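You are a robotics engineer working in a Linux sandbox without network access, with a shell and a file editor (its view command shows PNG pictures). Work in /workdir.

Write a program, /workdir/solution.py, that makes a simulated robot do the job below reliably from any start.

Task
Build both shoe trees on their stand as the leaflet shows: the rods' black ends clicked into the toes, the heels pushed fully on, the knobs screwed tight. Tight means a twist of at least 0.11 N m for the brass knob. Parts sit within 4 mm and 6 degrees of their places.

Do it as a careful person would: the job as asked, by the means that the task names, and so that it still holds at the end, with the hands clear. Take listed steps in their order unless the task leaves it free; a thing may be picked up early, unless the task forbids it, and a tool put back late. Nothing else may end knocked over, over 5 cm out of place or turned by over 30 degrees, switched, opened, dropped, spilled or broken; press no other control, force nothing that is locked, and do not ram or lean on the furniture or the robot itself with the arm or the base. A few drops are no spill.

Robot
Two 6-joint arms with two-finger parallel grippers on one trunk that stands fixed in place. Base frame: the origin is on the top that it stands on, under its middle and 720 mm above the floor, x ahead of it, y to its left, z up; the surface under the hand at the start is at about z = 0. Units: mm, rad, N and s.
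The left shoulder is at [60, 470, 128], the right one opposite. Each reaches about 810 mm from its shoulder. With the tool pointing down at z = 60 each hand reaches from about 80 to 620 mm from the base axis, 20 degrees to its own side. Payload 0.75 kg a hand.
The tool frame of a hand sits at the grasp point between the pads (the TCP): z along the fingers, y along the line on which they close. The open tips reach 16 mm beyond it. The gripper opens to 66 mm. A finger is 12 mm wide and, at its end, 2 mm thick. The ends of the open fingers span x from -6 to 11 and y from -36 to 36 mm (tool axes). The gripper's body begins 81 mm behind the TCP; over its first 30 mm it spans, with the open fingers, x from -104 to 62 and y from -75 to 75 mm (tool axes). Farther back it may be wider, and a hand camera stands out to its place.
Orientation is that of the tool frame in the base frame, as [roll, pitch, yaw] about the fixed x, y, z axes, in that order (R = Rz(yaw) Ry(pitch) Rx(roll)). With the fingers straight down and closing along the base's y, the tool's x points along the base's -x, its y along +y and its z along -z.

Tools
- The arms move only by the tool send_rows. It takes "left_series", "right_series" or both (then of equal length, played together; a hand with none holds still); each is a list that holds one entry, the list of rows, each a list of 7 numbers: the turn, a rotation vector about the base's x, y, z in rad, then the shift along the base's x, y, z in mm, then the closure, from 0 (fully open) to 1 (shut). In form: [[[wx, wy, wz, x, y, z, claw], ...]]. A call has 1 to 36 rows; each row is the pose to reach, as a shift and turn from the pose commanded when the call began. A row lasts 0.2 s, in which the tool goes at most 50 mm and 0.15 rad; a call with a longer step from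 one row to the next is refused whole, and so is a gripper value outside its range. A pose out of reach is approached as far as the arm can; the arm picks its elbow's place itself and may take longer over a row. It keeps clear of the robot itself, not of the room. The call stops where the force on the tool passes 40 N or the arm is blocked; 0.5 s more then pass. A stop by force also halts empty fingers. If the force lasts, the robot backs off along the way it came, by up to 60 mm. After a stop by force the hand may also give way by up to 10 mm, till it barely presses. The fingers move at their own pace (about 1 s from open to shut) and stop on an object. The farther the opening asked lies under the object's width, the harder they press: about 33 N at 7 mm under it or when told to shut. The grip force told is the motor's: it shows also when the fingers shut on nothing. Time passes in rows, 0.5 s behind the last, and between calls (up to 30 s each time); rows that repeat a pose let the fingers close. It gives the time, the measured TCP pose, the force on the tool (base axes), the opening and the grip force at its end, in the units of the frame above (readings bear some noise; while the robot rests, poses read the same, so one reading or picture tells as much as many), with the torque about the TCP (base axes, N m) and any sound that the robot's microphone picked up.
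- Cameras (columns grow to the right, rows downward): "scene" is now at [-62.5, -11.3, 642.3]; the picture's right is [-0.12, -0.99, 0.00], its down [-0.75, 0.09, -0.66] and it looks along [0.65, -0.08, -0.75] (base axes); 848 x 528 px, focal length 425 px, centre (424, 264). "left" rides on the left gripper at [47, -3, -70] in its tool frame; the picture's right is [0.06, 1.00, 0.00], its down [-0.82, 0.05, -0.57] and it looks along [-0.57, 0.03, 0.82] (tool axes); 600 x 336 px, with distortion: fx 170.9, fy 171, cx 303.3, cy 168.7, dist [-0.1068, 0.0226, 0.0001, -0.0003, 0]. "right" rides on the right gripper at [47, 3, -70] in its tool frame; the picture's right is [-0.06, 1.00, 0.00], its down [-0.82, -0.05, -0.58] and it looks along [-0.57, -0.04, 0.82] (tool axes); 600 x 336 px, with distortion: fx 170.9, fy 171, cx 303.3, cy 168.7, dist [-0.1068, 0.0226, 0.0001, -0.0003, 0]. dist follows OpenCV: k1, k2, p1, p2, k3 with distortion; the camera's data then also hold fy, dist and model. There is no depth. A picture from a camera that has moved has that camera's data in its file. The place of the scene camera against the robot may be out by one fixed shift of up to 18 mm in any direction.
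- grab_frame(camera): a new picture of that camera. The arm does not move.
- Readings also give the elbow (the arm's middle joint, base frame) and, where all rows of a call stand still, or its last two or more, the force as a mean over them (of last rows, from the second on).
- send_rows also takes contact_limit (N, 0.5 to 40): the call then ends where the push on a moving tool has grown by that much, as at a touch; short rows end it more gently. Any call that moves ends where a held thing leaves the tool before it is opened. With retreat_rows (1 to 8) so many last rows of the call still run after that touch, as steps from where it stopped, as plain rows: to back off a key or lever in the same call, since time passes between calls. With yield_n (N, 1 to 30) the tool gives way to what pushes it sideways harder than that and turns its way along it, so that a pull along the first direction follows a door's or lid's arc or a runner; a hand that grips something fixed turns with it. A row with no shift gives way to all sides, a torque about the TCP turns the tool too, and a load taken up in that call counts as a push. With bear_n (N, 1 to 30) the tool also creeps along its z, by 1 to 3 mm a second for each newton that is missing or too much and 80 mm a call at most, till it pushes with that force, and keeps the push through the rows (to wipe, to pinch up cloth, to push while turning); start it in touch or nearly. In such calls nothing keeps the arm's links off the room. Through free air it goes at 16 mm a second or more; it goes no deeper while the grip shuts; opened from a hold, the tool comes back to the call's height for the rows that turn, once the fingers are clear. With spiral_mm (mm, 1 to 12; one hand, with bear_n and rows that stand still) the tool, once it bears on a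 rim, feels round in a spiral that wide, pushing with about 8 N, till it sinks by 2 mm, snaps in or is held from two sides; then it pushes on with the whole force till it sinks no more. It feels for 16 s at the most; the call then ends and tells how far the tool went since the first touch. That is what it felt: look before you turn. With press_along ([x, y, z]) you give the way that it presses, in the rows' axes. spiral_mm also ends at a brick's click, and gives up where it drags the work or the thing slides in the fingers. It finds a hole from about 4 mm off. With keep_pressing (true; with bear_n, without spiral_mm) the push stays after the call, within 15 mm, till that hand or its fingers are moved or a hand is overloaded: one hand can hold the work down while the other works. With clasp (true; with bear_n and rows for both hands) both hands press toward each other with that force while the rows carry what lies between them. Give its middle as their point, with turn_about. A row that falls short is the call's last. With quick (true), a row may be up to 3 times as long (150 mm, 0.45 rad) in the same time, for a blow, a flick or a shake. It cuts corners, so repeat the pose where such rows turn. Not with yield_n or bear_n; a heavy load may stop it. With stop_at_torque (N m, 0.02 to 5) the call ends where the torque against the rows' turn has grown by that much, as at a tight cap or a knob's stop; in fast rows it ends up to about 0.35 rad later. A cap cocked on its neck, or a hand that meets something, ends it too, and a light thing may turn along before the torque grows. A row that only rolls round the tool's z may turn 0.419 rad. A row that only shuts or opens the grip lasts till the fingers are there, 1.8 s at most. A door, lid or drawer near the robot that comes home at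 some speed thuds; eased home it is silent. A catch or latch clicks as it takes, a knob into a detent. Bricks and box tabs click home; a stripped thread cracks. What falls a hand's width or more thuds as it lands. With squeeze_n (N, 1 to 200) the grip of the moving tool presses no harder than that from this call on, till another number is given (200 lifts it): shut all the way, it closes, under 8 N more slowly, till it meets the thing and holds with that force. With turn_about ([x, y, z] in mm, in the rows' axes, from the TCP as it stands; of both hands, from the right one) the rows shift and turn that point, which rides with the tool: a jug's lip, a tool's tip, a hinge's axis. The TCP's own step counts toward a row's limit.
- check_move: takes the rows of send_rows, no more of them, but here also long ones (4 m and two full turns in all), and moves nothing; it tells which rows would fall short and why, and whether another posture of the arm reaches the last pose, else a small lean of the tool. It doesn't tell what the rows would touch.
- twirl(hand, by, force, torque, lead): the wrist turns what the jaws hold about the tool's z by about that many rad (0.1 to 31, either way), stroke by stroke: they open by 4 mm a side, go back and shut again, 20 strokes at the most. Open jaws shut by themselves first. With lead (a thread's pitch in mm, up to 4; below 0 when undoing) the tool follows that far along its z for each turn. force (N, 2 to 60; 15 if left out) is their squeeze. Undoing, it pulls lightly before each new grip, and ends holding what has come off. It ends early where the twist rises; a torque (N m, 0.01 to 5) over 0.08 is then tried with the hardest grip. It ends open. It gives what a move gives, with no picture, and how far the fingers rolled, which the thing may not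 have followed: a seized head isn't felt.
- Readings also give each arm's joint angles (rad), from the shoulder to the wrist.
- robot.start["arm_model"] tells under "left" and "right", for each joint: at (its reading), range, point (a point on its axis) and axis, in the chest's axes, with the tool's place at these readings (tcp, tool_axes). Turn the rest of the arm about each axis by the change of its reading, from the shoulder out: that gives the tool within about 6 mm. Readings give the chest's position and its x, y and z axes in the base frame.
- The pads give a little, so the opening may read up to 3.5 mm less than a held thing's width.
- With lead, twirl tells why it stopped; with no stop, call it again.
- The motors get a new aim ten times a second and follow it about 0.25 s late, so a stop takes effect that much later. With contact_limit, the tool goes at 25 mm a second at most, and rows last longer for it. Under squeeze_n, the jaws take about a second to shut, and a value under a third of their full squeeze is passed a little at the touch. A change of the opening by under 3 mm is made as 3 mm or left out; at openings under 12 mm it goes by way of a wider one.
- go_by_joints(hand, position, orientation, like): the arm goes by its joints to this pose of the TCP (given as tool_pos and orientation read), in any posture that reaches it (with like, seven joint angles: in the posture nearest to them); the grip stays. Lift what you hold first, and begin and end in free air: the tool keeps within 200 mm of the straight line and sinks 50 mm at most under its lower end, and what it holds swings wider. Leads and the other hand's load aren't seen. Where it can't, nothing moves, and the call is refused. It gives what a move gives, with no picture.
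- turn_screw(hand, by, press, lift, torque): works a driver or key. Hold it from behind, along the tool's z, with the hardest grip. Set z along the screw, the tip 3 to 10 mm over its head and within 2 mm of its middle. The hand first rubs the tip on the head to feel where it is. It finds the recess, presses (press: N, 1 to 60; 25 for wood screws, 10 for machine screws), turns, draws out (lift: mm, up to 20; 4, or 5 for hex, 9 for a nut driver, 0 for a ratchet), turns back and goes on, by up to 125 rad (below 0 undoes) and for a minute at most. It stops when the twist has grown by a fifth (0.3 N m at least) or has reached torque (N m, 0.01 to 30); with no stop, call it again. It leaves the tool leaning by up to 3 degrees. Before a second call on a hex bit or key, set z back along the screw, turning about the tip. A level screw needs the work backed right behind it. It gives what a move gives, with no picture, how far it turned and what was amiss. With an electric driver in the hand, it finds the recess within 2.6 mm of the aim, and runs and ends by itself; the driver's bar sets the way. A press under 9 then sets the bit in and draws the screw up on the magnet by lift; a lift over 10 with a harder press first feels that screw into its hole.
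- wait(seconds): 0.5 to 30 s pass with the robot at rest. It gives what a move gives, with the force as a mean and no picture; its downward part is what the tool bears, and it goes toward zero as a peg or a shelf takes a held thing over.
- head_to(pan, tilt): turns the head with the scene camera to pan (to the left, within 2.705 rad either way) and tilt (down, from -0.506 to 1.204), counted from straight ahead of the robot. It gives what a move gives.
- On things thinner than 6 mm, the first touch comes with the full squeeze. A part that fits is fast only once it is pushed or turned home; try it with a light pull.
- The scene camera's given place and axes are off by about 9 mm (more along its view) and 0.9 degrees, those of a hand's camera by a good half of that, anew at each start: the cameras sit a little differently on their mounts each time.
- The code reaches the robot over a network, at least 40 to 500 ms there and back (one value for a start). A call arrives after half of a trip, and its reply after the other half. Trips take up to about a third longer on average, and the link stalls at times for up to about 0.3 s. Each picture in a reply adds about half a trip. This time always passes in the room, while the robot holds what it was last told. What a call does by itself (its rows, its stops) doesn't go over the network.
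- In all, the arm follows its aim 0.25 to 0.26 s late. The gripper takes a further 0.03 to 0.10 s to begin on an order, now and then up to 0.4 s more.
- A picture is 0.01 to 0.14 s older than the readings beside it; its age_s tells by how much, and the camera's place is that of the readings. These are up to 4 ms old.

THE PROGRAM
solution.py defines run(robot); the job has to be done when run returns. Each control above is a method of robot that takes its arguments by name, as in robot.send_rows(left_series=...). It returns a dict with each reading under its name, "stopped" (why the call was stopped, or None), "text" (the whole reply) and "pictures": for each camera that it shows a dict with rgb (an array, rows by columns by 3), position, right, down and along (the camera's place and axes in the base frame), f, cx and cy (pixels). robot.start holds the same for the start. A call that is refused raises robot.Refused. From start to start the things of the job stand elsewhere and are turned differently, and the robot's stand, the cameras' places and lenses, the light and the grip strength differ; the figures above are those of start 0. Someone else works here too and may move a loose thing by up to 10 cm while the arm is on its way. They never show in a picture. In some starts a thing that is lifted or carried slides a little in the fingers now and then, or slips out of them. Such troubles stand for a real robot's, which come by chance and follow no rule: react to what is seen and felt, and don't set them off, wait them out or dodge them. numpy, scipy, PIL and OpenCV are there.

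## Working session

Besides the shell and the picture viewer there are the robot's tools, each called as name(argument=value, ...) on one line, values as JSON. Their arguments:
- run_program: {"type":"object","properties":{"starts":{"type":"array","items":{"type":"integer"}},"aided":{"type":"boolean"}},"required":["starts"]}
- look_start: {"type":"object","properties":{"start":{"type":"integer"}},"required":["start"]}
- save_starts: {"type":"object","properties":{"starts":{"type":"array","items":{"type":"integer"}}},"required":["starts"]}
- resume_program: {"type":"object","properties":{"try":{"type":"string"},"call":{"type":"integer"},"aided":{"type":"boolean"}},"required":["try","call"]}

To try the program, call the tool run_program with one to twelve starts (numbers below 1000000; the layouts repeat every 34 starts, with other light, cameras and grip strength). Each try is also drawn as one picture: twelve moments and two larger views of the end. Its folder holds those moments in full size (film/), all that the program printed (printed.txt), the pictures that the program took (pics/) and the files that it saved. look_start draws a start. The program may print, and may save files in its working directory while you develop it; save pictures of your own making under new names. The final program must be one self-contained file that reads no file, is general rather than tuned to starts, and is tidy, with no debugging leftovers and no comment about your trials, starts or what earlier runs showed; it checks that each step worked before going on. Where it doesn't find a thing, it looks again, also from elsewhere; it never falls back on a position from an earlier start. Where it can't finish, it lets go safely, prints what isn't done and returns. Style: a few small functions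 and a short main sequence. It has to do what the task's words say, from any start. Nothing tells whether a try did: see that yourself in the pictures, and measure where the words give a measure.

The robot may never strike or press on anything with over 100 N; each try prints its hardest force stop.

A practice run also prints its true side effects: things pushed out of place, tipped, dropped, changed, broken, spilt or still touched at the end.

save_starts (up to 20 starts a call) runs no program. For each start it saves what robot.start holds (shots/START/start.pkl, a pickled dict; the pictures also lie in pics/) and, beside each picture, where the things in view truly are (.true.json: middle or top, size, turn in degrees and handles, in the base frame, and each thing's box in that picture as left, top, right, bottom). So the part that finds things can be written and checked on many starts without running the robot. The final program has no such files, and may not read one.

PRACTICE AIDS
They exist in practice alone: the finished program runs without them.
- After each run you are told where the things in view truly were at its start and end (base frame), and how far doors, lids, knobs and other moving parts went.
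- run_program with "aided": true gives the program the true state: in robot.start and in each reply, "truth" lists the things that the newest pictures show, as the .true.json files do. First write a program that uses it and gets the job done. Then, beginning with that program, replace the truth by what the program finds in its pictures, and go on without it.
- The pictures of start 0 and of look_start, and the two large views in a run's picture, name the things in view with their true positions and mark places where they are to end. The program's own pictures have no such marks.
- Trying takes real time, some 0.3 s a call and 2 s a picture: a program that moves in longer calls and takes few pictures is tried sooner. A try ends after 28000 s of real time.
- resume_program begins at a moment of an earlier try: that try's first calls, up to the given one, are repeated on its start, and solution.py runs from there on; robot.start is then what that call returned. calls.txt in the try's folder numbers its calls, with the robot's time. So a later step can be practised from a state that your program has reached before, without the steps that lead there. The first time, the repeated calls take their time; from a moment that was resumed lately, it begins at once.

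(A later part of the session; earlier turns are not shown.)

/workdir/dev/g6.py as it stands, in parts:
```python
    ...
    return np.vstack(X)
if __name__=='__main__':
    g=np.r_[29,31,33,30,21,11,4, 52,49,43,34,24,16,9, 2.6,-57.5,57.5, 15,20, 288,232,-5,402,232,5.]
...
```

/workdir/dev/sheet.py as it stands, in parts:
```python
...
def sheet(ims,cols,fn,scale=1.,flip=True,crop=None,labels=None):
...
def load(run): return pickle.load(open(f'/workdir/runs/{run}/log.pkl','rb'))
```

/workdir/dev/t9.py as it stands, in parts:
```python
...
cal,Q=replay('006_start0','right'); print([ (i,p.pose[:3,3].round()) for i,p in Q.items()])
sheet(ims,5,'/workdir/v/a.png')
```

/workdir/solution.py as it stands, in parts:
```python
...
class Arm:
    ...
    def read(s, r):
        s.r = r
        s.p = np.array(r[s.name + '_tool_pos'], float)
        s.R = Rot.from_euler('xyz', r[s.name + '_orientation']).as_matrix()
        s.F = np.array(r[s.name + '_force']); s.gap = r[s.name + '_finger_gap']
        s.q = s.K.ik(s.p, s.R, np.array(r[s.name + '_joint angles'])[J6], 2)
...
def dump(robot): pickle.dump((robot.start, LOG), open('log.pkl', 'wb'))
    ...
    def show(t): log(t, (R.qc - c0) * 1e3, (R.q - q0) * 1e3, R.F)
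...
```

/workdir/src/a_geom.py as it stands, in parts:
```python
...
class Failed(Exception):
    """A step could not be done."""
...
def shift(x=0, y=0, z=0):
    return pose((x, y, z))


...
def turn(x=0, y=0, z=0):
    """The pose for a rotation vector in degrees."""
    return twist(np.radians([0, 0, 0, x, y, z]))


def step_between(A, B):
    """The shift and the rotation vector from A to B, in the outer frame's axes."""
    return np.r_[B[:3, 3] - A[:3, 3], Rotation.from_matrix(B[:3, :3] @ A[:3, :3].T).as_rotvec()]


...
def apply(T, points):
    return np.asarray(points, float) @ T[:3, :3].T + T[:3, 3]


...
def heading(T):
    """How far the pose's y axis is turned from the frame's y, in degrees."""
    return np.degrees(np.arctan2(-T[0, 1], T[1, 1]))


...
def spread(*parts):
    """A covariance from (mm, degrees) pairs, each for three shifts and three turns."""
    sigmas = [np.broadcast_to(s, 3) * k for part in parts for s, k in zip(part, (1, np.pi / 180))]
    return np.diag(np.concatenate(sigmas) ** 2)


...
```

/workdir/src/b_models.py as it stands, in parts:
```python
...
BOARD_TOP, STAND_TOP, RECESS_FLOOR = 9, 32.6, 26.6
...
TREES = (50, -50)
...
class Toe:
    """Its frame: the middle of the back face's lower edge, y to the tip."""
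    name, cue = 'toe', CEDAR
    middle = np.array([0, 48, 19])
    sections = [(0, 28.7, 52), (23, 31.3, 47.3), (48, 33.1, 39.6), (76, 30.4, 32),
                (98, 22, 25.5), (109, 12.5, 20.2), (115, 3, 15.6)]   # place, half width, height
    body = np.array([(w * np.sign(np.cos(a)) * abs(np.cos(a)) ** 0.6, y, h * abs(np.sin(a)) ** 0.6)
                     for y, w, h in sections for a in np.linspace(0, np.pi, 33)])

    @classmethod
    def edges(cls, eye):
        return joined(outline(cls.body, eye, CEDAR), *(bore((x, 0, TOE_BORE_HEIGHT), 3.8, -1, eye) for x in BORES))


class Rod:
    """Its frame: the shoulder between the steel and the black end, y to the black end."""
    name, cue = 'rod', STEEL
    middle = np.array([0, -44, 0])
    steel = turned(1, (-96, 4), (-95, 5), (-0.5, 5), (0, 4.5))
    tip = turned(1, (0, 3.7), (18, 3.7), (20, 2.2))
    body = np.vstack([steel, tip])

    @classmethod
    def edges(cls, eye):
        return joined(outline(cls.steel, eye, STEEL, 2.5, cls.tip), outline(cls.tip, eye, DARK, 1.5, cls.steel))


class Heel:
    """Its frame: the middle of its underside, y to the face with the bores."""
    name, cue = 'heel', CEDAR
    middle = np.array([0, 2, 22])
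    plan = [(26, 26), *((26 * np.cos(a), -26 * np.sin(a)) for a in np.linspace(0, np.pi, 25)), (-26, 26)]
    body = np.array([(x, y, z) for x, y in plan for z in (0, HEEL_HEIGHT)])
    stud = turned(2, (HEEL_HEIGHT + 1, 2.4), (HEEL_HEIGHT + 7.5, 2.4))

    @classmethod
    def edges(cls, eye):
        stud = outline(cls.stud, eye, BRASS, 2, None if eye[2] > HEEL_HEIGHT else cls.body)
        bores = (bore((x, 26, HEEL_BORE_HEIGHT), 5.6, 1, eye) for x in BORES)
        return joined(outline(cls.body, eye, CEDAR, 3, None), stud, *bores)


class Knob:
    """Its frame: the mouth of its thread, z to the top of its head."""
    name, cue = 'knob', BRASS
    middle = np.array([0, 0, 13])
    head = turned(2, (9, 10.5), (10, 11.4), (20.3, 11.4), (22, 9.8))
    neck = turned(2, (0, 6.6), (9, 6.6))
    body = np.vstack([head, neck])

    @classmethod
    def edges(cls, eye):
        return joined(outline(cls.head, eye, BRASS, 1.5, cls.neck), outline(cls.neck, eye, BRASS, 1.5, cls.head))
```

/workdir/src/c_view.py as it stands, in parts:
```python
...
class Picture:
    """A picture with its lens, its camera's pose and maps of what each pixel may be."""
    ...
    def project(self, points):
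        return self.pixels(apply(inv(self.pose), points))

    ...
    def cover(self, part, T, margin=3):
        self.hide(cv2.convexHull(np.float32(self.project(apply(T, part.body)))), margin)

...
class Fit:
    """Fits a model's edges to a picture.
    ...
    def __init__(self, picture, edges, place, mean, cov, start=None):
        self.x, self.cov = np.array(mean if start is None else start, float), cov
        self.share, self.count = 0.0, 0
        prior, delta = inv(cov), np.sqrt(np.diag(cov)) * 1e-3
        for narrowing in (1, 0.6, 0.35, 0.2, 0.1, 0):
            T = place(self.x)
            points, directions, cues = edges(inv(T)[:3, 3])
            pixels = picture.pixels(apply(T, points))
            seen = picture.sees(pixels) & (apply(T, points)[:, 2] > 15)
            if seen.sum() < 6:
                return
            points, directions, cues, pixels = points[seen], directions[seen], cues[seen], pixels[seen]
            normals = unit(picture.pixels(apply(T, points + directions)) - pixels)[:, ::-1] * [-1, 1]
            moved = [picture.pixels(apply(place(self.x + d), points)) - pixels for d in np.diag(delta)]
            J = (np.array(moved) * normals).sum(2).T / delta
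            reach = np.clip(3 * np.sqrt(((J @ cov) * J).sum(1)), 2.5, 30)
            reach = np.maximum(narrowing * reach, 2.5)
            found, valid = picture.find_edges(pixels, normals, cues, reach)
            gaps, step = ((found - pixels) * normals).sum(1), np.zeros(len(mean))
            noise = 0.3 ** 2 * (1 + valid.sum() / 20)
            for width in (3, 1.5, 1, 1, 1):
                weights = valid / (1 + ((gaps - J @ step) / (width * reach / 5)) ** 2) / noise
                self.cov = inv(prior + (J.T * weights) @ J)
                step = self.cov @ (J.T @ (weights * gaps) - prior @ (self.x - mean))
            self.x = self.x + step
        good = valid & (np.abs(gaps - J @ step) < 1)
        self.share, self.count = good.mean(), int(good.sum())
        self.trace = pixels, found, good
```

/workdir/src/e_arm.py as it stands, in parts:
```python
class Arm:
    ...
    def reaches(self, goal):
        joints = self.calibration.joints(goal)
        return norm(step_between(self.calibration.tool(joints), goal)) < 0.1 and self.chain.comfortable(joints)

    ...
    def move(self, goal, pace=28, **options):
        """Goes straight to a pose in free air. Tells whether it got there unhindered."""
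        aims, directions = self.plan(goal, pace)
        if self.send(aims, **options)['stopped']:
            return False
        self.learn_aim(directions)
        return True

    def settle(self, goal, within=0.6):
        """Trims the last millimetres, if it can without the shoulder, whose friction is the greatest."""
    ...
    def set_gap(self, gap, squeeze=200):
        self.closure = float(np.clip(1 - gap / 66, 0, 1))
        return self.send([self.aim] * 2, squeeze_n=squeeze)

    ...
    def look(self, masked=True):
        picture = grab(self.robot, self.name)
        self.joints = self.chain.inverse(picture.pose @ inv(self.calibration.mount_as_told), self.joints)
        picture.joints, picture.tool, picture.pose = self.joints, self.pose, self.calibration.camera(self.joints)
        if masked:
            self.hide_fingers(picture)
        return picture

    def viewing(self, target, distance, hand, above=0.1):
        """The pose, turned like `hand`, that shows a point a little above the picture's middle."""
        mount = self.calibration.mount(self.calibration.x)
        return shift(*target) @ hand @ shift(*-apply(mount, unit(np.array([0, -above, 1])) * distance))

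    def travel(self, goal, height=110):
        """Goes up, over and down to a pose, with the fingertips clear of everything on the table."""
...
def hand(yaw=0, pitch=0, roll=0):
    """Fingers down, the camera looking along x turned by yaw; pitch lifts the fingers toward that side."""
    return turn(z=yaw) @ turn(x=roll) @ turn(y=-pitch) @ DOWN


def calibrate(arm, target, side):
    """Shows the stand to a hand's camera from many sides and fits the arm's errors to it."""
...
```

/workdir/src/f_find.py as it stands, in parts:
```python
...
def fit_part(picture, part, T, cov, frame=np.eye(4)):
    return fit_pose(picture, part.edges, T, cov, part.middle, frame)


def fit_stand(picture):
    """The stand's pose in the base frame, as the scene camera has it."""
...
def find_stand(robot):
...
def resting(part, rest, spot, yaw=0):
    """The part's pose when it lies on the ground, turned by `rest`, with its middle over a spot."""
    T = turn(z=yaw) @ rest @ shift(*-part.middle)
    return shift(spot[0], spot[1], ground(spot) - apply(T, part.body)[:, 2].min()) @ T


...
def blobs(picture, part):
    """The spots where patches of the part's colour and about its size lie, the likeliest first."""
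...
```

```bash
cd /workdir && python - <<'E'
s=open('src/b_models.py').read()
s=s.replace("    middle = np.array([0, 48, 19])\n","    middle, rests, turns = np.array([0, 48, 19]), [np.eye(4)], 24\n")
s=s.replace("    middle = np.array([0, -44, 0])\n","    middle, rests, turns = np.array([0, -44, 0]), [np.eye(4)], 24\n")
s=s.replace("    middle = np.array([0, 2, 22])\n","    middle, rests, turns = np.array([0, 2, 22]), [np.eye(4)], 18\n")
s=s.replace("    middle = np.array([0, 0, 13])\n","    middle, rests, turns = np.array([0, 0, 13]), [np.eye(4), turn(x=90), turn(x=180)], 12\n")
open('src/b_models.py','w').write(s)
E
cat >> src/f_find.py <<'E'


def overlap(picture, part, T):
    """How well the part's silhouette at a pose agrees with the patch of its colour (0 to 1)."""
    pixels = picture.project(apply(T, part.body))
    drawn = cv2.fillConvexPoly(np.zeros_like(picture.free), cv2.convexHull(np.int32(np.rint(pixels))), 1)
    around = cv2.dilate(drawn, np.ones((15, 15))) & picture.free
    coloured = np.uint8(picture.maps[..., part.cue] > 0.3) & around
    return (drawn & coloured).sum() / max(((drawn | coloured) & around).sum(), 1)


def recognise(picture, part, spot):
    """The pose of a part seen near a spot, or None."""
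    fits = []
    for rest in part.rests:
        guesses = [resting(part, rest, spot, yaw) for yaw in np.arange(part.turns) * 360 / part.turns]
        for guess in sorted(guesses, key=lambda T: -overlap(picture, part, T))[:5]:
            fit = fit_part(picture, part, guess, spread(((4, 4, 3), (5, 5, 8))))
            fits.append(fit_part(picture, part, fit.pose, spread((2, 3))))
    fit = max(fits, key=lambda fit: fit.share * (fit.count > 25))
    return fit.pose if fit.share > 0.65 and fit.count > 25 else None
E
cat > src/g_bench.py <<'E'


# ---------------------------------------------------------------- the work

class Bench:
    """The two arms, calibrated to the stand, and the parts that are in their places."""

    def __init__(self, robot):
        self.robot, self.stand, self.placed = robot, find_stand(robot), []
        self.left, self.right = Arm(robot, 'left', self.stand), Arm(robot, 'right', self.stand)
        self.park(self.right)
        for arm, side in (self.left, 1), (self.right, -1):
            if not any(calibrate(arm, (0, side * y, STAND_TOP), side) for y in (90, 60)):
                raise Failed(f'the {arm.name} arm could not be calibrated')
            self.park(arm)

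    def park(self, arm):
        x, y, _ = arm.chain.shoulder
        arm.travel(inv(self.stand) @ shift(x + 190, 0.6 * y, 290) @ hand(-np.sign(y) * 40))

    def masked(self, picture):
        for part, T in self.placed:
            picture.cover(part, T)
        return picture

    def overviews(self, arm):
        """Pictures of the table: from the head, then from a hand."""
        for _ in range(2):
            picture = grab(self.robot, 'scene')
            stand = fit_stand(picture)
            picture.pose = inv(self.stand if stand is None else stand) @ picture.pose
            yield self.masked(picture)
            side = np.sign(arm.chain.shoulder[1])
            for x, y in (-130, 200), (50, 200), (50, 420), (-130, 420), (0, 0):
                if self.view(arm, np.array([x, side * y, 0]), 330):
                    yield self.masked(arm.look())
            self.park(arm)

    def clearance(self, tool, gap=66):
        """How far a hand keeps from the things behind the board and from the table's ends."""
        corners = [(x, side * y, z) for side in (-1, 1) for x, y, z in
                   ((3, gap / 2 + 3, 16), (85, 25, -60), (62, 75, -81), (-104, 75, -81))]
        points = apply(tool, corners)
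        behind = 158 + 0.45 * points[:, 2] - points[:, 0]
        return min(behind.min(), 585 - np.abs(apply(self.stand, points)[:, 1]).max())

    def view(self, arm, spot, distance):
        """Brings a hand's camera to bear on a spot, from whichever side it can."""
        shoulder = apply(inv(self.stand), arm.chain.shoulder)
        outward = np.degrees(np.arctan2(*(spot - shoulder)[1::-1]))
        for pitch in 0, -20, 20:
            for aside in 0, 45, -45, 90, -90, 135, -135:
                goal = arm.viewing(spot, distance, hand(outward + aside, pitch))
                if norm((goal[:3, 3] - shoulder)[:2]) > 170 and arm.reaches(goal) and self.clearance(goal) > 0:
                    arm.travel(goal)
                    return True
        return False

    def examine(self, arm, part, spot):
        """Looks closely at a spot and gives the pose of the part there, or None."""
        for _ in range(3):
            if not self.view(arm, spot, 190):
                break
            picture = self.masked(arm.look())
            near = sorted(blobs(picture, part), key=lambda other: norm(other - spot))
            if not near or norm(near[0] - spot) > 140:
                break
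            before, spot = spot, near[0]
            if norm(spot - before) < 25:
                return recognise(picture, part, spot)
        return None

    def find(self, arm, part, toward):
        """Looks for a loose part, beginning with the one nearest to a point."""
        for picture in self.overviews(arm):
            for spot in sorted(blobs(picture, part), key=lambda spot: norm(spot - toward)):
                T = self.examine(arm, part, spot)
                if T is not None:
                    return T
        raise Failed(f'no {part.name} was found')

    def grip(self, arm, part, T, goal, width, opening=66):
        """Takes hold of a part, watching it on the way. Gives its pose in the hand, or None."""
        arm.set_gap(opening)
        arm.travel(goal @ shift(z=-55))
        for back in 22, 0:
            fit = fit_part(self.masked(arm.look()), part, T, spread((2, 2.5)))
            if fit.share < 0.5:
                return None
            goal, T = fit.pose @ inv(T) @ goal, fit.pose
            if not arm.move(goal @ shift(z=-back), pace=10):
                return None
            arm.settle(goal @ shift(z=-back), 1)
        held = inv(arm.pose) @ T
        arm.set_gap(0)
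        if abs(arm.gap + 1.5 - width) > 4:
            arm.set_gap(opening)
            return None
        return held


def in_hand(arm, part, held):
    """Where a held part sits in the fingers now, or None if it is not there."""
    picture = arm.look()
    fit = fit_part(picture, part, held, spread(((2.5, 1.2, 2.5), (1.5, 4, 1.5))), picture.tool)
    return fit.pose if fit.share > 0.5 else None


def seat_toe(bench, x):
    arm, place = bench.left, shift(x, 16, RECESS_FLOOR)
    T = bench.find(arm, Toe, (x, 200, 0))
    held = bench.grip(arm, Toe, T, T @ shift(0, 24, 14) @ hand(-90, 20) @ shift(-3, 0, -16), 61)
    arm.move(shift(z=55) @ arm.pose)
    held = in_hand(arm, Toe, held)
    arm.move(shift(z=36) @ place @ inv(held))
    arm.move(shift(z=12) @ place @ inv(held), pace=8)
    held = in_hand(arm, Toe, held)
    arm.settle(shift(z=9) @ place @ inv(held), 0.5)
    arm.look()
    arm.move(shift(z=-2) @ place @ inv(held), pace=3)
    held = in_hand(arm, Toe, held)
    note('toe at', arm.pose @ held)
    arm.set_gap(66)
    arm.move(arm.pose @ shift(z=-60))
    fit = fit_part(arm.look(), Toe, place, spread((2, 2)))
    bench.placed.append((Toe, fit.pose))


def run(robot):
    bench = Bench(robot)
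    for x in TREES:
        seat_toe(bench, x)
    bench.park(bench.left)
    checkpoint(bench, 'toes')
E
cat > dev/hooks.py <<'E'


# ======== development hooks ========
import pickle as _pk, traceback as _tb, os as _os, time as _tm
np.set_printoptions(precision=1, suppress=True, linewidth=200)
_OUT = open('log.txt', 'w'); _ST = dict(depth=0, calls=0, t=0., pics=[], robot=None)
def _f(v):
    if isinstance(v, np.ndarray) and v.shape == (4, 4):
        R = v[:3, :3]
        return '<%.1f %.1f %.1f | h%.1f z(%.1f %.1f %s)>' % (*v[:3, 3], heading(v), *np.degrees(np.arcsin(np.clip(R[:2, 2], -1, 1))), '+' if R[2, 2] > 0 else '-')
    if isinstance(v, Fit): return 'Fit(%.2f n%d %s %s)' % (v.share, v.count, _f(getattr(v, 'pose', '')), v.x * [1, 1, 1, 57.3, 57.3, 57.3] if len(v.x) == 6 else '')
    if isinstance(v, type): return v.__name__
    if isinstance(v, Arm): return v.name
    if isinstance(v, Picture): return 'pic%s' % getattr(v, 'n', '')
    if isinstance(v, (list, tuple)): return '[' + ' '.join(_f(x) for x in v[:8]) + ']'
    if isinstance(v, np.ndarray): return str(v) if v.size <= 8 else 'arr'
    if isinstance(v, (float, np.floating)): return '%.2f' % v
    if isinstance(v, (int, str, bool, np.bool_, np.integer)) or v is None: return str(v)
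    return ''
def note(*a): print('%d %.0fs' % (_ST['calls'], _ST['t']), ' ' * _ST['depth'] + ' '.join(_f(x) for x in a), file=_OUT, flush=True)
def _trace(owner, name, enter=False, extra=None):
    d = owner if isinstance(owner, dict) else None
    if (name not in d) if d is not None else not hasattr(owner, name): return
    fn = d[name] if d is not None else getattr(owner, name)
    def w(*a, **k):
        if enter: note('>', name, *a)
        _ST['depth'] += 1
        try: r = fn(*a, **k)
        finally: _ST['depth'] -= 1
        if not _ST.get('mute'): note(name, *(() if enter else a), '->', r, *(extra(a, k, r) if extra else ()))
        return r
    if d is not None: d[name] = w
    else: setattr(owner, name, w)
class _Proxy:
    def __init__(s, r): s._r = r; s.start = r.start; s.Refused = r.Refused
    def __getattr__(s, n):
        fn = getattr(s._r, n)
        def w(**k):
            r = fn(**k); _ST['calls'] += 1; _ST['t'] = r.get('time', _ST['t']); _ST['last'] = r
            opts = {a: b for a, b in k.items() if 'series' not in a}
            tail = [l for l in r['text'].split('\n') if not l.startswith(('time', 'left_', 'right_', 'chest', 'head'))]
            if n != 'grab_frame' and (r.get('stopped') or tail and tail != _ST.get('plain') or set(opts) - {'squeeze_n', 'seconds'}):
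                if not opts and not r.get('stopped') and 'plain' not in _ST: _ST['plain'] = tail
                note('  #', n, str(opts), 'STOP' if r.get('stopped') else '', str(r.get('stopped') or ''), ' / '.join(tail)[:400], str({a: b for a, b in r.items() if not a.startswith(('time', 'left_', 'right_', 'chest', 'head', 'text', 'stopped', 'pictures', 'truth'))})[:200])
            if 'truth' in r: _ST['truth'] = r['truth']
            return r
        return w
_grab = grab
def grab(robot, camera):
    r = robot.grab_frame(camera=camera); d = r['pictures'][camera]; p = Picture(d); p.n = len(_ST['pics']); p.traces = []; p.cam = camera
    _flush(); _ST['pics'].append(p); p.data = d; return p
def _flush():
    for p in _ST['pics']:
        if p is not None:
            _pk.dump(dict(data=p.data, cam=p.cam, pose=p.pose, tool=getattr(p, 'tool', None), joints=getattr(p, 'joints', None), free=np.packbits(p.free), traces=p.traces[-4:], t=_ST['t']), open('p%03d.pkl' % p.n, 'wb'))
    _ST['pics'][:] = [None] * len(_ST['pics'])
_init = Fit.__init__
def _fit(s, picture, *a, **k):
    _init(s, picture, *a, **k)
    if hasattr(s, 'trace') and hasattr(picture, 'traces') and not _ST.get('mute'): picture.traces.append(s.trace)
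Fit.__init__ = _fit
def _muted(name):
    if name not in globals(): return
    fn = globals()[name]
    def w(*a, **k):
        m = _ST.get('mute'); _ST['mute'] = True
        try: r = fn(*a, **k)
        finally: _ST['mute'] = m
        if name == 'recognise' and r is not None: fit_part(a[0], a[1], r, spread((.3, .3)))
        return r
    globals()[name] = w
def _where(a, k, r):
    arm = a[0]; e = step_between(a[1], arm.pose) * [1, 1, 1, 57.3, 57.3, 57.3]
    return 'err', e, 'F', np.array(_ST['last'].get(arm.name + '_force', [0.]), float), 'gap', arm.gap
_G = globals()
for _n in ('recognise', 'fit_stand'): _muted(_n)
for _n in ('fit_part', 'blobs', 'recognise', 'find_stand', 'rod_guesses'): _trace(_G, _n)
for _n in ('calibrate', 'seat_toe', 'insert_rod', 'mount_heel', 'screw_knob', 'relay_knob'): _trace(_G, _n, True)
for _n in ('move', 'settle'): _trace(Arm, _n, extra=_where)
_trace(Arm, 'set_gap', extra=lambda a, k, r: ('gap', a[0].gap, 'N', r[a[0].name + '_grip_force']))
_trace(Arm, 'press', extra=lambda a, k, r: (a[0].pose, 'F', np.array(_ST['last'].get(a[0].name + '_force', [0.]), float), 'gap', a[0].gap))
for _n in ('fit_stand', 'fit_fingers'): _trace(Calibration, _n)
for _n in ('find', 'grip', 'examine'): _trace(Bench, _n, True)
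def checkpoint(bench, name):
    robot = bench.robot; bench.robot = bench.left.robot = bench.right.robot = None
    placed = bench.placed; bench.placed = [(p.__name__, T) for p, T in placed]
    def plain(o): return {k: ({'__': type(v).__name__, **plain(v)} if isinstance(v, (Arm, Chain, Calibration)) else v) for k, v in vars(o).items()}
    _pk.dump(plain(bench), open('cp_%s.pkl' % name, 'wb')); note('CHECKPOINT', name, 'call', _ST['calls'])
    bench.placed = placed; bench.robot = bench.left.robot = bench.right.robot = robot
def restore(robot, path):
    def build(d, cls):
        o = object.__new__(cls)
        for k, v in d.items(): setattr(o, k, build(v, _G[v['__']]) if isinstance(v, dict) and '__' in v else v)
        return o
    b = build(_pk.load(open(path, 'rb')), Bench); b.placed = [(_G[n], T) for n, T in b.placed]
    b.robot = b.left.robot = b.right.robot = robot
    return b
_run = run
def run(robot):
    try: (_G.get('dev_run') or _run)(_Proxy(robot))
    except Exception: note(_tb.format_exc()); print(_tb.format_exc()[-400:])
    _flush(); note('END cpu', _tm.process_time())
E
cat > build.sh <<'E'
#!/bin/bash
# build.sh [final | extra.py]
cd /workdir
if [ "$1" = final ]; then cat src/*.py | grep -v '# dev$' > solution.py; else cat src/*.py dev/hooks.py $1 > solution.py; fi
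python -m py_compile solution.py && wc -l solution.py
E
chmod +x build.sh; sed -i 's/self.trace = pixels, found, good$/self.trace = pixels, found, good  # dev/' src/c_view.py; ./build.sh
cat > dev/pv.py <<'E'
"""pv.py run n1 n2 ... [-c size] : sheet of logged pictures with fit traces"""
import sys; from core import *
def getpic(run,n):
    d=pickle.load(open(glob.glob(f'/workdir/runs/{run}*/p{int(n):03d}.pkl')[0],'rb')); p=Picture(d['data']); p.pose=d['pose']; p.tool=d['tool']; p.joints=d['joints']; p.traces=d['traces']
    p.free=np.unpackbits(d['free'])[:p.free.size].reshape(p.free.shape); return p
if __name__=='__main__':
    a=sys.argv[1:]; size=None
    if '-c' in a: k=a.index('-c'); size=int(a[k+1]); a=a[:k]+a[k+2:]
    ims=[];lab=[]
    for x in a:
        if '_start' in x: run=x; continue
        p=getpic(run,x); rgb=255*(np.clip(p.rgb,0,255)/255)**.8*(1-.15*(1-p.free[...,None])*np.array([1,1,0])); lab.append(x)
        if size:
            sc=max(1,round(400/size)); im=show(rgb,p.traces[-1:],sc); c=np.median(p.traces[-1][0],0) if p.traces else np.array([300,168])
            c=np.int32(np.clip(c,size/2,np.array(rgb.shape[1::-1])-size/2)*sc); h=size*sc//2; ims.append(im[c[1]-h:c[1]+h,c[0]-h:c[0]+h])
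        else: ims.append(cv2.resize(show(rgb,p.traces,2),(750,420),interpolation=cv2.INTER_AREA))
    sheet(ims,min(len(ims),4 if size else 2),'/workdir/v/a.png',flip=False,labels=lab)
E
```

```text
968 solution.py
```

run_program(starts=[0,6,5])

```text
start 0: the program ran to its end; ended at 238 s after 104 calls; force stops 0; side effects: none; picture: runs/008_start0/film.png
truly, at the start (base frame, mm): cedar toe piece middle [288.0, 232.0, 35.0], turned -5.0 degrees; cedar heel piece middle [220.0, -473.0, 30.0], turned -24.0 degrees; cedar toe piece middle [402.0, 232.0, 35.0], turned 5.0 degrees; cedar heel piece middle [309.0, -487.0, 26.0], turned -30.0 degrees; steel rod middle [271.0, -267.0, 23.0], turned 0.0 degrees; steel rod middle [321.0, -267.0, 23.0], turned 0.0 degrees; brass knob middle [389.0, 374.0, 20.0], turned -64.0 degrees; steel rod middle [371.0, -267.0, 23.0], turned 0.0 degrees; steel rod middle [421.0, -267.0, 23.0], turned 0.0 degrees; brass knob middle [482.0, 326.0, 20.0], turned -60.0 degrees; shoe tree stand middle [345.0, -25.0, 29.0], turned -90.0 degrees; grey work board middle [345.0, -25.0, 12.0], turned -90.0 degrees; leaflet middle [619.0, 360.0, 133.0], turned -90.0 degrees; yellow football shirt middle [627.0, -15.0, 35.0], its own corners (two of the hem, then the upper outer ends) [[546.0, -11.0, 2.0], [622.0, 8.0, 1.0], [643.0, -113.0, 1.0], [566.0, 58.0, 3.0]], the middle of its top edge [719.0, -68.0, 2.0], 17% lying open
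truly, at the end (base frame, mm): cedar toe piece middle [295.0, 44.0, 55.0], turned 0.0 degrees; cedar heel piece middle [220.0, -473.0, 30.0], turned -24.0 degrees; cedar toe piece middle [394.0, 47.0, 52.0], turned 0.0 degrees; cedar heel piece middle [309.0, -487.0, 26.0], turned -30.0 degrees; steel rod middle [271.0, -267.0, 23.0], turned 0.0 degrees; steel rod middle [321.0, -267.0, 23.0], turned 0.0 degrees; brass knob middle [389.0, 374.0, 20.0], turned -64.0 degrees; steel rod middle [371.0, -267.0, 23.0], turned 0.0 degrees; steel rod middle [421.0, -267.0, 23.0], turned 0.0 degrees; brass knob middle [482.0, 326.0, 20.0], turned -60.0 degrees; shoe tree stand middle [345.0, -25.0, 29.0], turned -90.0 degrees; grey work board middle [345.0, -25.0, 12.0], turned -90.0 degrees; leaflet middle [619.0, 360.0, 133.0], turned -90.0 degrees; leaflet middle [619.0, -410.0, 133.0], turned -90.0 degrees

start 6: the program ran to its end; ended at 63 s after 21 calls; force stops 0; side effects: none; picture: runs/008_start6/film.png
truly, at the start (base frame, mm): cedar toe piece middle [288.0, 182.0, 35.0], turned -5.0 degrees; cedar heel piece middle [205.0, -418.0, 35.0], turned -18.0 degrees; cedar toe piece middle [402.0, 182.0, 35.0], turned 5.0 degrees; cedar heel piece middle [349.0, -424.0, 35.0], turned 137.0 degrees; steel rod middle [271.0, -317.0, 23.0], turned 0.0 degrees; steel rod middle [321.0, -317.0, 23.0], turned 0.0 degrees; brass knob middle [409.0, 337.0, 20.0], turned -131.0 degrees; steel rod middle [371.0, -317.0, 23.0], turned 0.0 degrees; steel rod middle [421.0, -317.0, 23.0], turned 0.0 degrees; brass knob middle [189.0, 213.0, 11.0], turned 138.0 degrees; leaflet middle [619.0, -460.0, 133.0], turned -90.0 degrees; shoe tree stand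 middle [345.0, -75.0, 29.0], turned -90.0 degrees; grey work board middle [345.0, -75.0, 12.0], turned -90.0 degrees; leaflet middle [619.0, 283.0, 133.0], turned -91.0 degrees; yellow football shirt middle [627.0, -65.0, 35.0], its own corners (two of the hem, then the upper outer ends) [[546.0, -60.0, 2.0], [622.0, -42.0, 1.0], [643.0, -163.0, 1.0], [566.0, 8.0, 3.0]], the middle of its top edge [719.0, -118.0, 2.0], 17% lying open
truly, at the end (base frame, mm): cedar toe piece middle [288.0, 182.0, 35.0], turned -5.0 degrees; cedar heel piece middle [205.0, -418.0, 35.0], turned -18.0 degrees; cedar toe piece middle [402.0, 182.0, 35.0], turned 5.0 degrees; cedar heel piece middle [349.0, -424.0, 35.0], turned 137.0 degrees; steel rod middle [271.0, -317.0, 23.0], turned 0.0 degrees; steel rod middle [321.0, -317.0, 23.0], turned 0.0 degrees; brass knob middle [409.0, 337.0, 20.0], turned -131.0 degrees; steel rod middle [371.0, -317.0, 23.0], turned 0.0 degrees; steel rod middle [421.0, -317.0, 23.0], turned 0.0 degrees; brass knob middle [189.0, 213.0, 11.0], turned 138.0 degrees; shoe tree stand middle [345.0, -75.0, 29.0], turned -90.0 degrees; grey work board middle [345.0, -75.0, 12.0], turned -90.0 degrees; yellow football shirt middle [627.0, -65.0, 35.0], its own corners (two of the hem, then the upper outer ends) [[546.0, -60.0, 2.0], [622.0, -42.0, 1.0], [643.0, -163.0, 1.0], [566.0, 8.0, 3.0]], the middle of its top edge [719.0, -118.0, 2.0], 17% lying open; leaflet middle [619.0, 283.0, 133.0], turned -91.0 degrees
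ack (most recent call last):
  File "solution.py", line 966, in run
    try: (_G.get('dev_run') or _run)(_Proxy(robot))
         ~~~~~~~~~~~~~~~~~~~~~~~~~~~^^^^^^^^^^^^^^^
  File "solution.py", line 862, in run
    bench = Bench(robot)
  File "solution.py", line 746, in __init__
    raise Failed(f'the {arm.name} arm could not be calibrated')
<run_path>.Failed: the left arm could not be calibrated

start 5: the program ran to its end; ended at 224 s after 95 calls; force stops 0; side effects: none; picture: runs/008_start5/film.png
truly, at the start (base frame, mm): cedar toe piece middle [288.0, 282.0, 35.0], turned -5.0 degrees; cedar heel piece middle [213.0, -298.0, 35.0], turned 92.0 degrees; cedar toe piece middle [402.0, 282.0, 35.0], turned 5.0 degrees; cedar heel piece middle [348.0, -443.0, 26.0], turned 151.0 degrees; steel rod middle [271.0, -217.0, 23.0], turned 0.0 degrees; steel rod middle [321.0, -217.0, 23.0], turned 0.0 degrees; brass knob middle [186.0, 332.0, 11.0], turned -88.0 degrees; steel rod middle [371.0, -217.0, 23.0], turned 0.0 degrees; steel rod middle [421.0, -217.0, 23.0], turned 0.0 degrees; brass knob middle [468.0, 415.0, 20.0], turned -33.0 degrees; shoe tree stand middle [345.0, 25.0, 29.0], turned -90.0 degrees; grey work board middle [345.0, 25.0, 12.0], turned -90.0 degrees; yellow football shirt middle [627.0, 35.0, 35.0], its own corners (two of the hem, then the upper outer ends) [[546.0, 39.0, 2.0], [622.0, 58.0, 1.0], [643.0, -63.0, 1.0], [566.0, 108.0, 3.0]], the middle of its top edge [719.0, -18.0, 2.0], 17% lying open; leaflet middle [616.0, 398.0, 133.0], turned -90.0 degrees; leaflet middle [619.0, -360.0, 133.0], turned -90.0 degrees
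truly, at the end (base frame, mm): cedar toe piece middle [295.0, 96.0, 55.0], turned 2.0 degrees; cedar heel piece middle [213.0, -298.0, 35.0], turned 92.0 degrees; cedar toe piece middle [396.0, 95.0, 55.0], turned 0.0 degrees; cedar heel piece middle [348.0, -443.0, 26.0], turned 151.0 degrees; steel rod middle [271.0, -217.0, 23.0], turned 0.0 degrees; steel rod middle [321.0, -217.0, 23.0], turned 0.0 degrees; brass knob middle [186.0, 332.0, 11.0], turned -88.0 degrees; steel rod middle [371.0, -217.0, 23.0], turned 0.0 degrees; steel rod middle [421.0, -217.0, 23.0], turned 0.0 degrees; brass knob middle [468.0, 415.0, 20.0], turned -33.0 degrees; shoe tree stand middle [345.0, 25.0, 29.0], turned -90.0 degrees; grey work board middle [345.0, 25.0, 12.0], turned -90.0 degrees; leaflet middle [619.0, -360.0, 133.0], turned -90.0 degrees; leaflet middle [616.0, 398.0, 133.0], turned -90.0 degrees
```

```bash
cd /workdir/runs; cut -c1-230 008_start0/log.txt | grep -v "move\|set_gap" | head -48 | cut -c1-120; echo ....; grep -A48 "seat_toe -50" 008_start0/log.txt | cut -c1-200 | tail -40; echo; head -30 008_start6/log.txt | cut -c1-170
```

```text
1 0s find_stand  -> <342.9 -28.8 0.0 | h1.2 z(0.0 0.0 +)>
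6 11s    # send_rows {}   right joints allow a turn about the tool's z of: [2.967, -3.142] {"right joints allow a turn a
6 11s > calibrate left [0 90 32.60] 1
7 14s     # send_rows {}   left joints allow a turn about the tool's z of: [3.142, -2.793] {"left joints allow a turn ab
8 14s  fit_fingers  pic3 66.10 -> Fit(0.96 n77  )
8 14s  fit_stand  pic3 -> Fit(0.94 n322  )
9 22s     # send_rows {}   left joints allow a turn about the tool's z of: [3.84, -2.269] {"left joints allow a turn abo
10 22s  fit_fingers  pic4 66.10 -> Fit(0.90 n72  )
10 22s  fit_stand  pic4 -> Fit(0.98 n304  )
11 30s     # send_rows {}   left joints allow a turn about the tool's z of: [2.618, -3.491] {"left joints allow a turn a
12 30s  fit_fingers  pic5 66.10 -> Fit(1.00 n80  )
12 30s  fit_stand  pic5 -> Fit(0.98 n322  )
13 36s     # send_rows {}   left joints allow a turn about the tool's z of: [2.094, -4.014] {"left joints allow a turn a
14 36s  fit_stand  pic6 -> Fit(0.94 n331  )
15 44s     # send_rows {}   left joints allow a turn about the tool's z of: [1.047, -4.887] {"left joints allow a turn a
16 44s  fit_stand  pic7 -> Fit(0.94 n276  )
16 44s  fit_stand  pic3 -> Fit(0.94 n322  )
16 44s  fit_stand  pic4 -> Fit(0.98 n305  )
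16 44s  fit_stand  pic5 -> Fit(0.98 n322  )
16 44s  fit_stand  pic6 -> Fit(0.94 n331  )
16 44s  fit_stand  pic7 -> Fit(0.94 n276  )
16 44s calibrate -> True
17 54s    # send_rows {}   left joints allow a turn about the tool's z of: [2.967, -2.967] {"left joints allow a turn ab
18 55s    # send_rows {}   left joints allow a turn about the tool's z of: [2.967, -2.967] {"left joints allow a turn ab
18 55s > calibrate right [0 -90 32.60] -1
20 58s  fit_fingers  pic8 66.10 -> Fit(0.96 n77  )
20 58s  fit_stand  pic8 -> Fit(0.94 n297  )
21 66s     # send_rows {}   right joints allow a turn about the tool's z of: [2.094, -3.84] {"right joints allow a turn 
22 66s  fit_fingers  pic9 66.10 -> Fit(0.93 n74  )
22 66s  fit_stand  pic9 -> Fit(0.92 n283  )
23 71s     # send_rows {}   right joints allow a turn about the tool's z of: [1.396, -4.712] {"right joints allow a turn
24 71s  fit_fingers  pic10 66.10 -> Fit(0.91 n73  )
24 71s  fit_stand  pic10 -> Fit(0.98 n235  )
25 80s     # send_rows {}   right joints allow a turn about the tool's z of: [2.443, -3.665] {"right joints allow a turn
26 80s  fit_stand  pic11 -> Fit(0.95 n274  )
27 88s     # send_rows {}   right joints allow a turn about the tool's z of: [3.142, -2.793] {"right joints allow a turn
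28 88s  fit_stand  pic12 -> Fit(0.93 n226  )
29 95s     # send_rows {}   right joints allow a turn about the tool's z of: [3.491, -2.443] {"right joints allow a turn
30 95s  fit_stand  pic13 -> Fit(0.91 n309  )
31 101s     # send_rows {}   right joints allow a turn about the tool's z of: [4.014, -1.92] {"right joints allow a turn
32 101s  fit_stand  pic14 -> Fit(0.89 n302  )
33 108s     # send_rows {}   right joints allow a turn about the tool's z of: [4.538, -1.396] {"right joints allow a tur
34 108s  fit_stand  pic15 -> Fit(0.84 n236  )
35 113s     # send_rows {}   right joints allow a turn about the tool's z of: [4.887, -1.047] {"right joints allow a tur
36 113s  fit_stand  pic16 -> Fit(0.91 n232  )
37 121s     # send_rows {}   right joints allow a turn about the tool's z of: [3.665, -2.269] {"right joints allow a tur
38 121s  fit_stand  pic17 -> Fit(0.84 n263  )
38 121s  fit_stand  pic8 -> Fit(0.94 n297  )
....

1 0s find_stand  -> <356.9 -70.9 0.0 | h1.2 z(0.0 0.0 +)>
6 9s    # send_rows {}   right joints allow a turn about the tool's z of: [2.967, -3.142] {"right joints allow a turn about the tool's z of": [2.967, -3.142]}
6 9s move right <-111.1 -208.8 290.0 | h38.8 z(0.0 0.0 -)> -> True err [ 0.2  0.2 -0.6 -0.2  0.1 -0.1] F [ -7.6  -8.  -13. ] gap 65.90
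6 9s > calibrate left [0 90 32.60] 1
7 12s     # send_rows {}   left joints allow a turn about the tool's z of: [3.84, -2.094] {"left joints allow a turn about the tool's z of": [3.84, -2.094]}
7 12s  move left <-46.8 135.5 156.7 | h-15.0 z(10.7 -18.0 -)> -> True err [-1.7  1.  -3.8  0.3  0.4  0.2] F [ 1.1 -2.2  6.1] gap 65.90
8 12s  fit_fingers  pic3 65.90 -> Fit(0.97 n78  )
8 12s  fit_stand  pic3 -> Fit(0.95 n244  )
9 21s     # send_rows {}   left joints allow a turn about the tool's z of: [2.618, -3.491] {"left joints allow a turn about the tool's z of": [2.618, -3.491]}
9 21s  move left <-31.3 112.4 147.7 | h-90.0 z(15.0 -0.0 -)> -> True err [ 1.3 -0.3 -0.4  0.4  0.9 -0.4] F [-7.6 18.6 -6.3] gap 65.90
10 21s  fit_fingers  pic4 65.90 -> Fit(1.00 n80  )
10 21s  fit_stand  pic4 -> Fit(0.97 n308  )
11 28s     # send_rows {}   left joints allow a turn about the tool's z of: [2.094, -3.84] {"left joints allow a turn about the tool's z of": [2.094, -3.84]}
11 28s  move left <-0.9 174.3 157.9 | h-90.0 z(0.0 -22.0 -)> -> True err [-0.4 -1.   2.6  0.   0.2  0. ] F [ 13.2 -14.    2.4] gap 65.90
12 28s  fit_fingers  pic5 65.90 -> Fit(0.96 n77  )
12 28s  fit_stand  pic5 -> Fit(0.94 n311  )
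13 35s     # send_rows {}   left joints allow a turn about the tool's z of: [1.047, -4.887] {"left joints allow a turn about the tool's z of": [1.047, -4.887]}
13 35s  move left <-8.6 89.3 173.5 | h-170.0 z(14.8 2.6 -)> -> True err [-0.1 -0.9 -2.5  0.4  1.3  0. ] F [-10.4  23.7  -8. ] gap 65.90
14 35s  fit_stand  pic6 -> Fit(0.94 n277  )
14 35s  fit_stand  pic3 -> Fit(0.95 n244  )
14 35s  fit_stand  pic4 -> Fit(0.97 n308  )
14 35s  fit_stand  pic5 -> Fit(0.94 n312  )
14 35s  fit_stand  pic6 -> Fit(0.94 n276  )
14 35s calibrate -> False
14 35s > calibrate left [0 60 32.60] 1
15 45s     # send_rows {}   left joints allow a turn about the tool's z of: [3.142, -2.967] {"left joints allow a turn about the tool's z of": [3.142, -2.967]}
16 49s     # send_rows {}   left joints allow a turn about the tool's z of: [3.84, -2.094] {"left joints allow a turn about the tool's z of": [3.84, -2.094]}
16 49s  move left <-52.5 107.1 154.9 | h-15.0 z(10.7 -18.0 -)> -> True err [1.2 1.8 2.3 0.8 0.1 0. ] F [  8.1 -15.6   2.2] gap 65.90
17 49s  fit_fingers  pic7 65.90 -> Fit(0.96 n77  )
17 49s  fit_stand  pic7 -> Fit(0.98 n272  )
```

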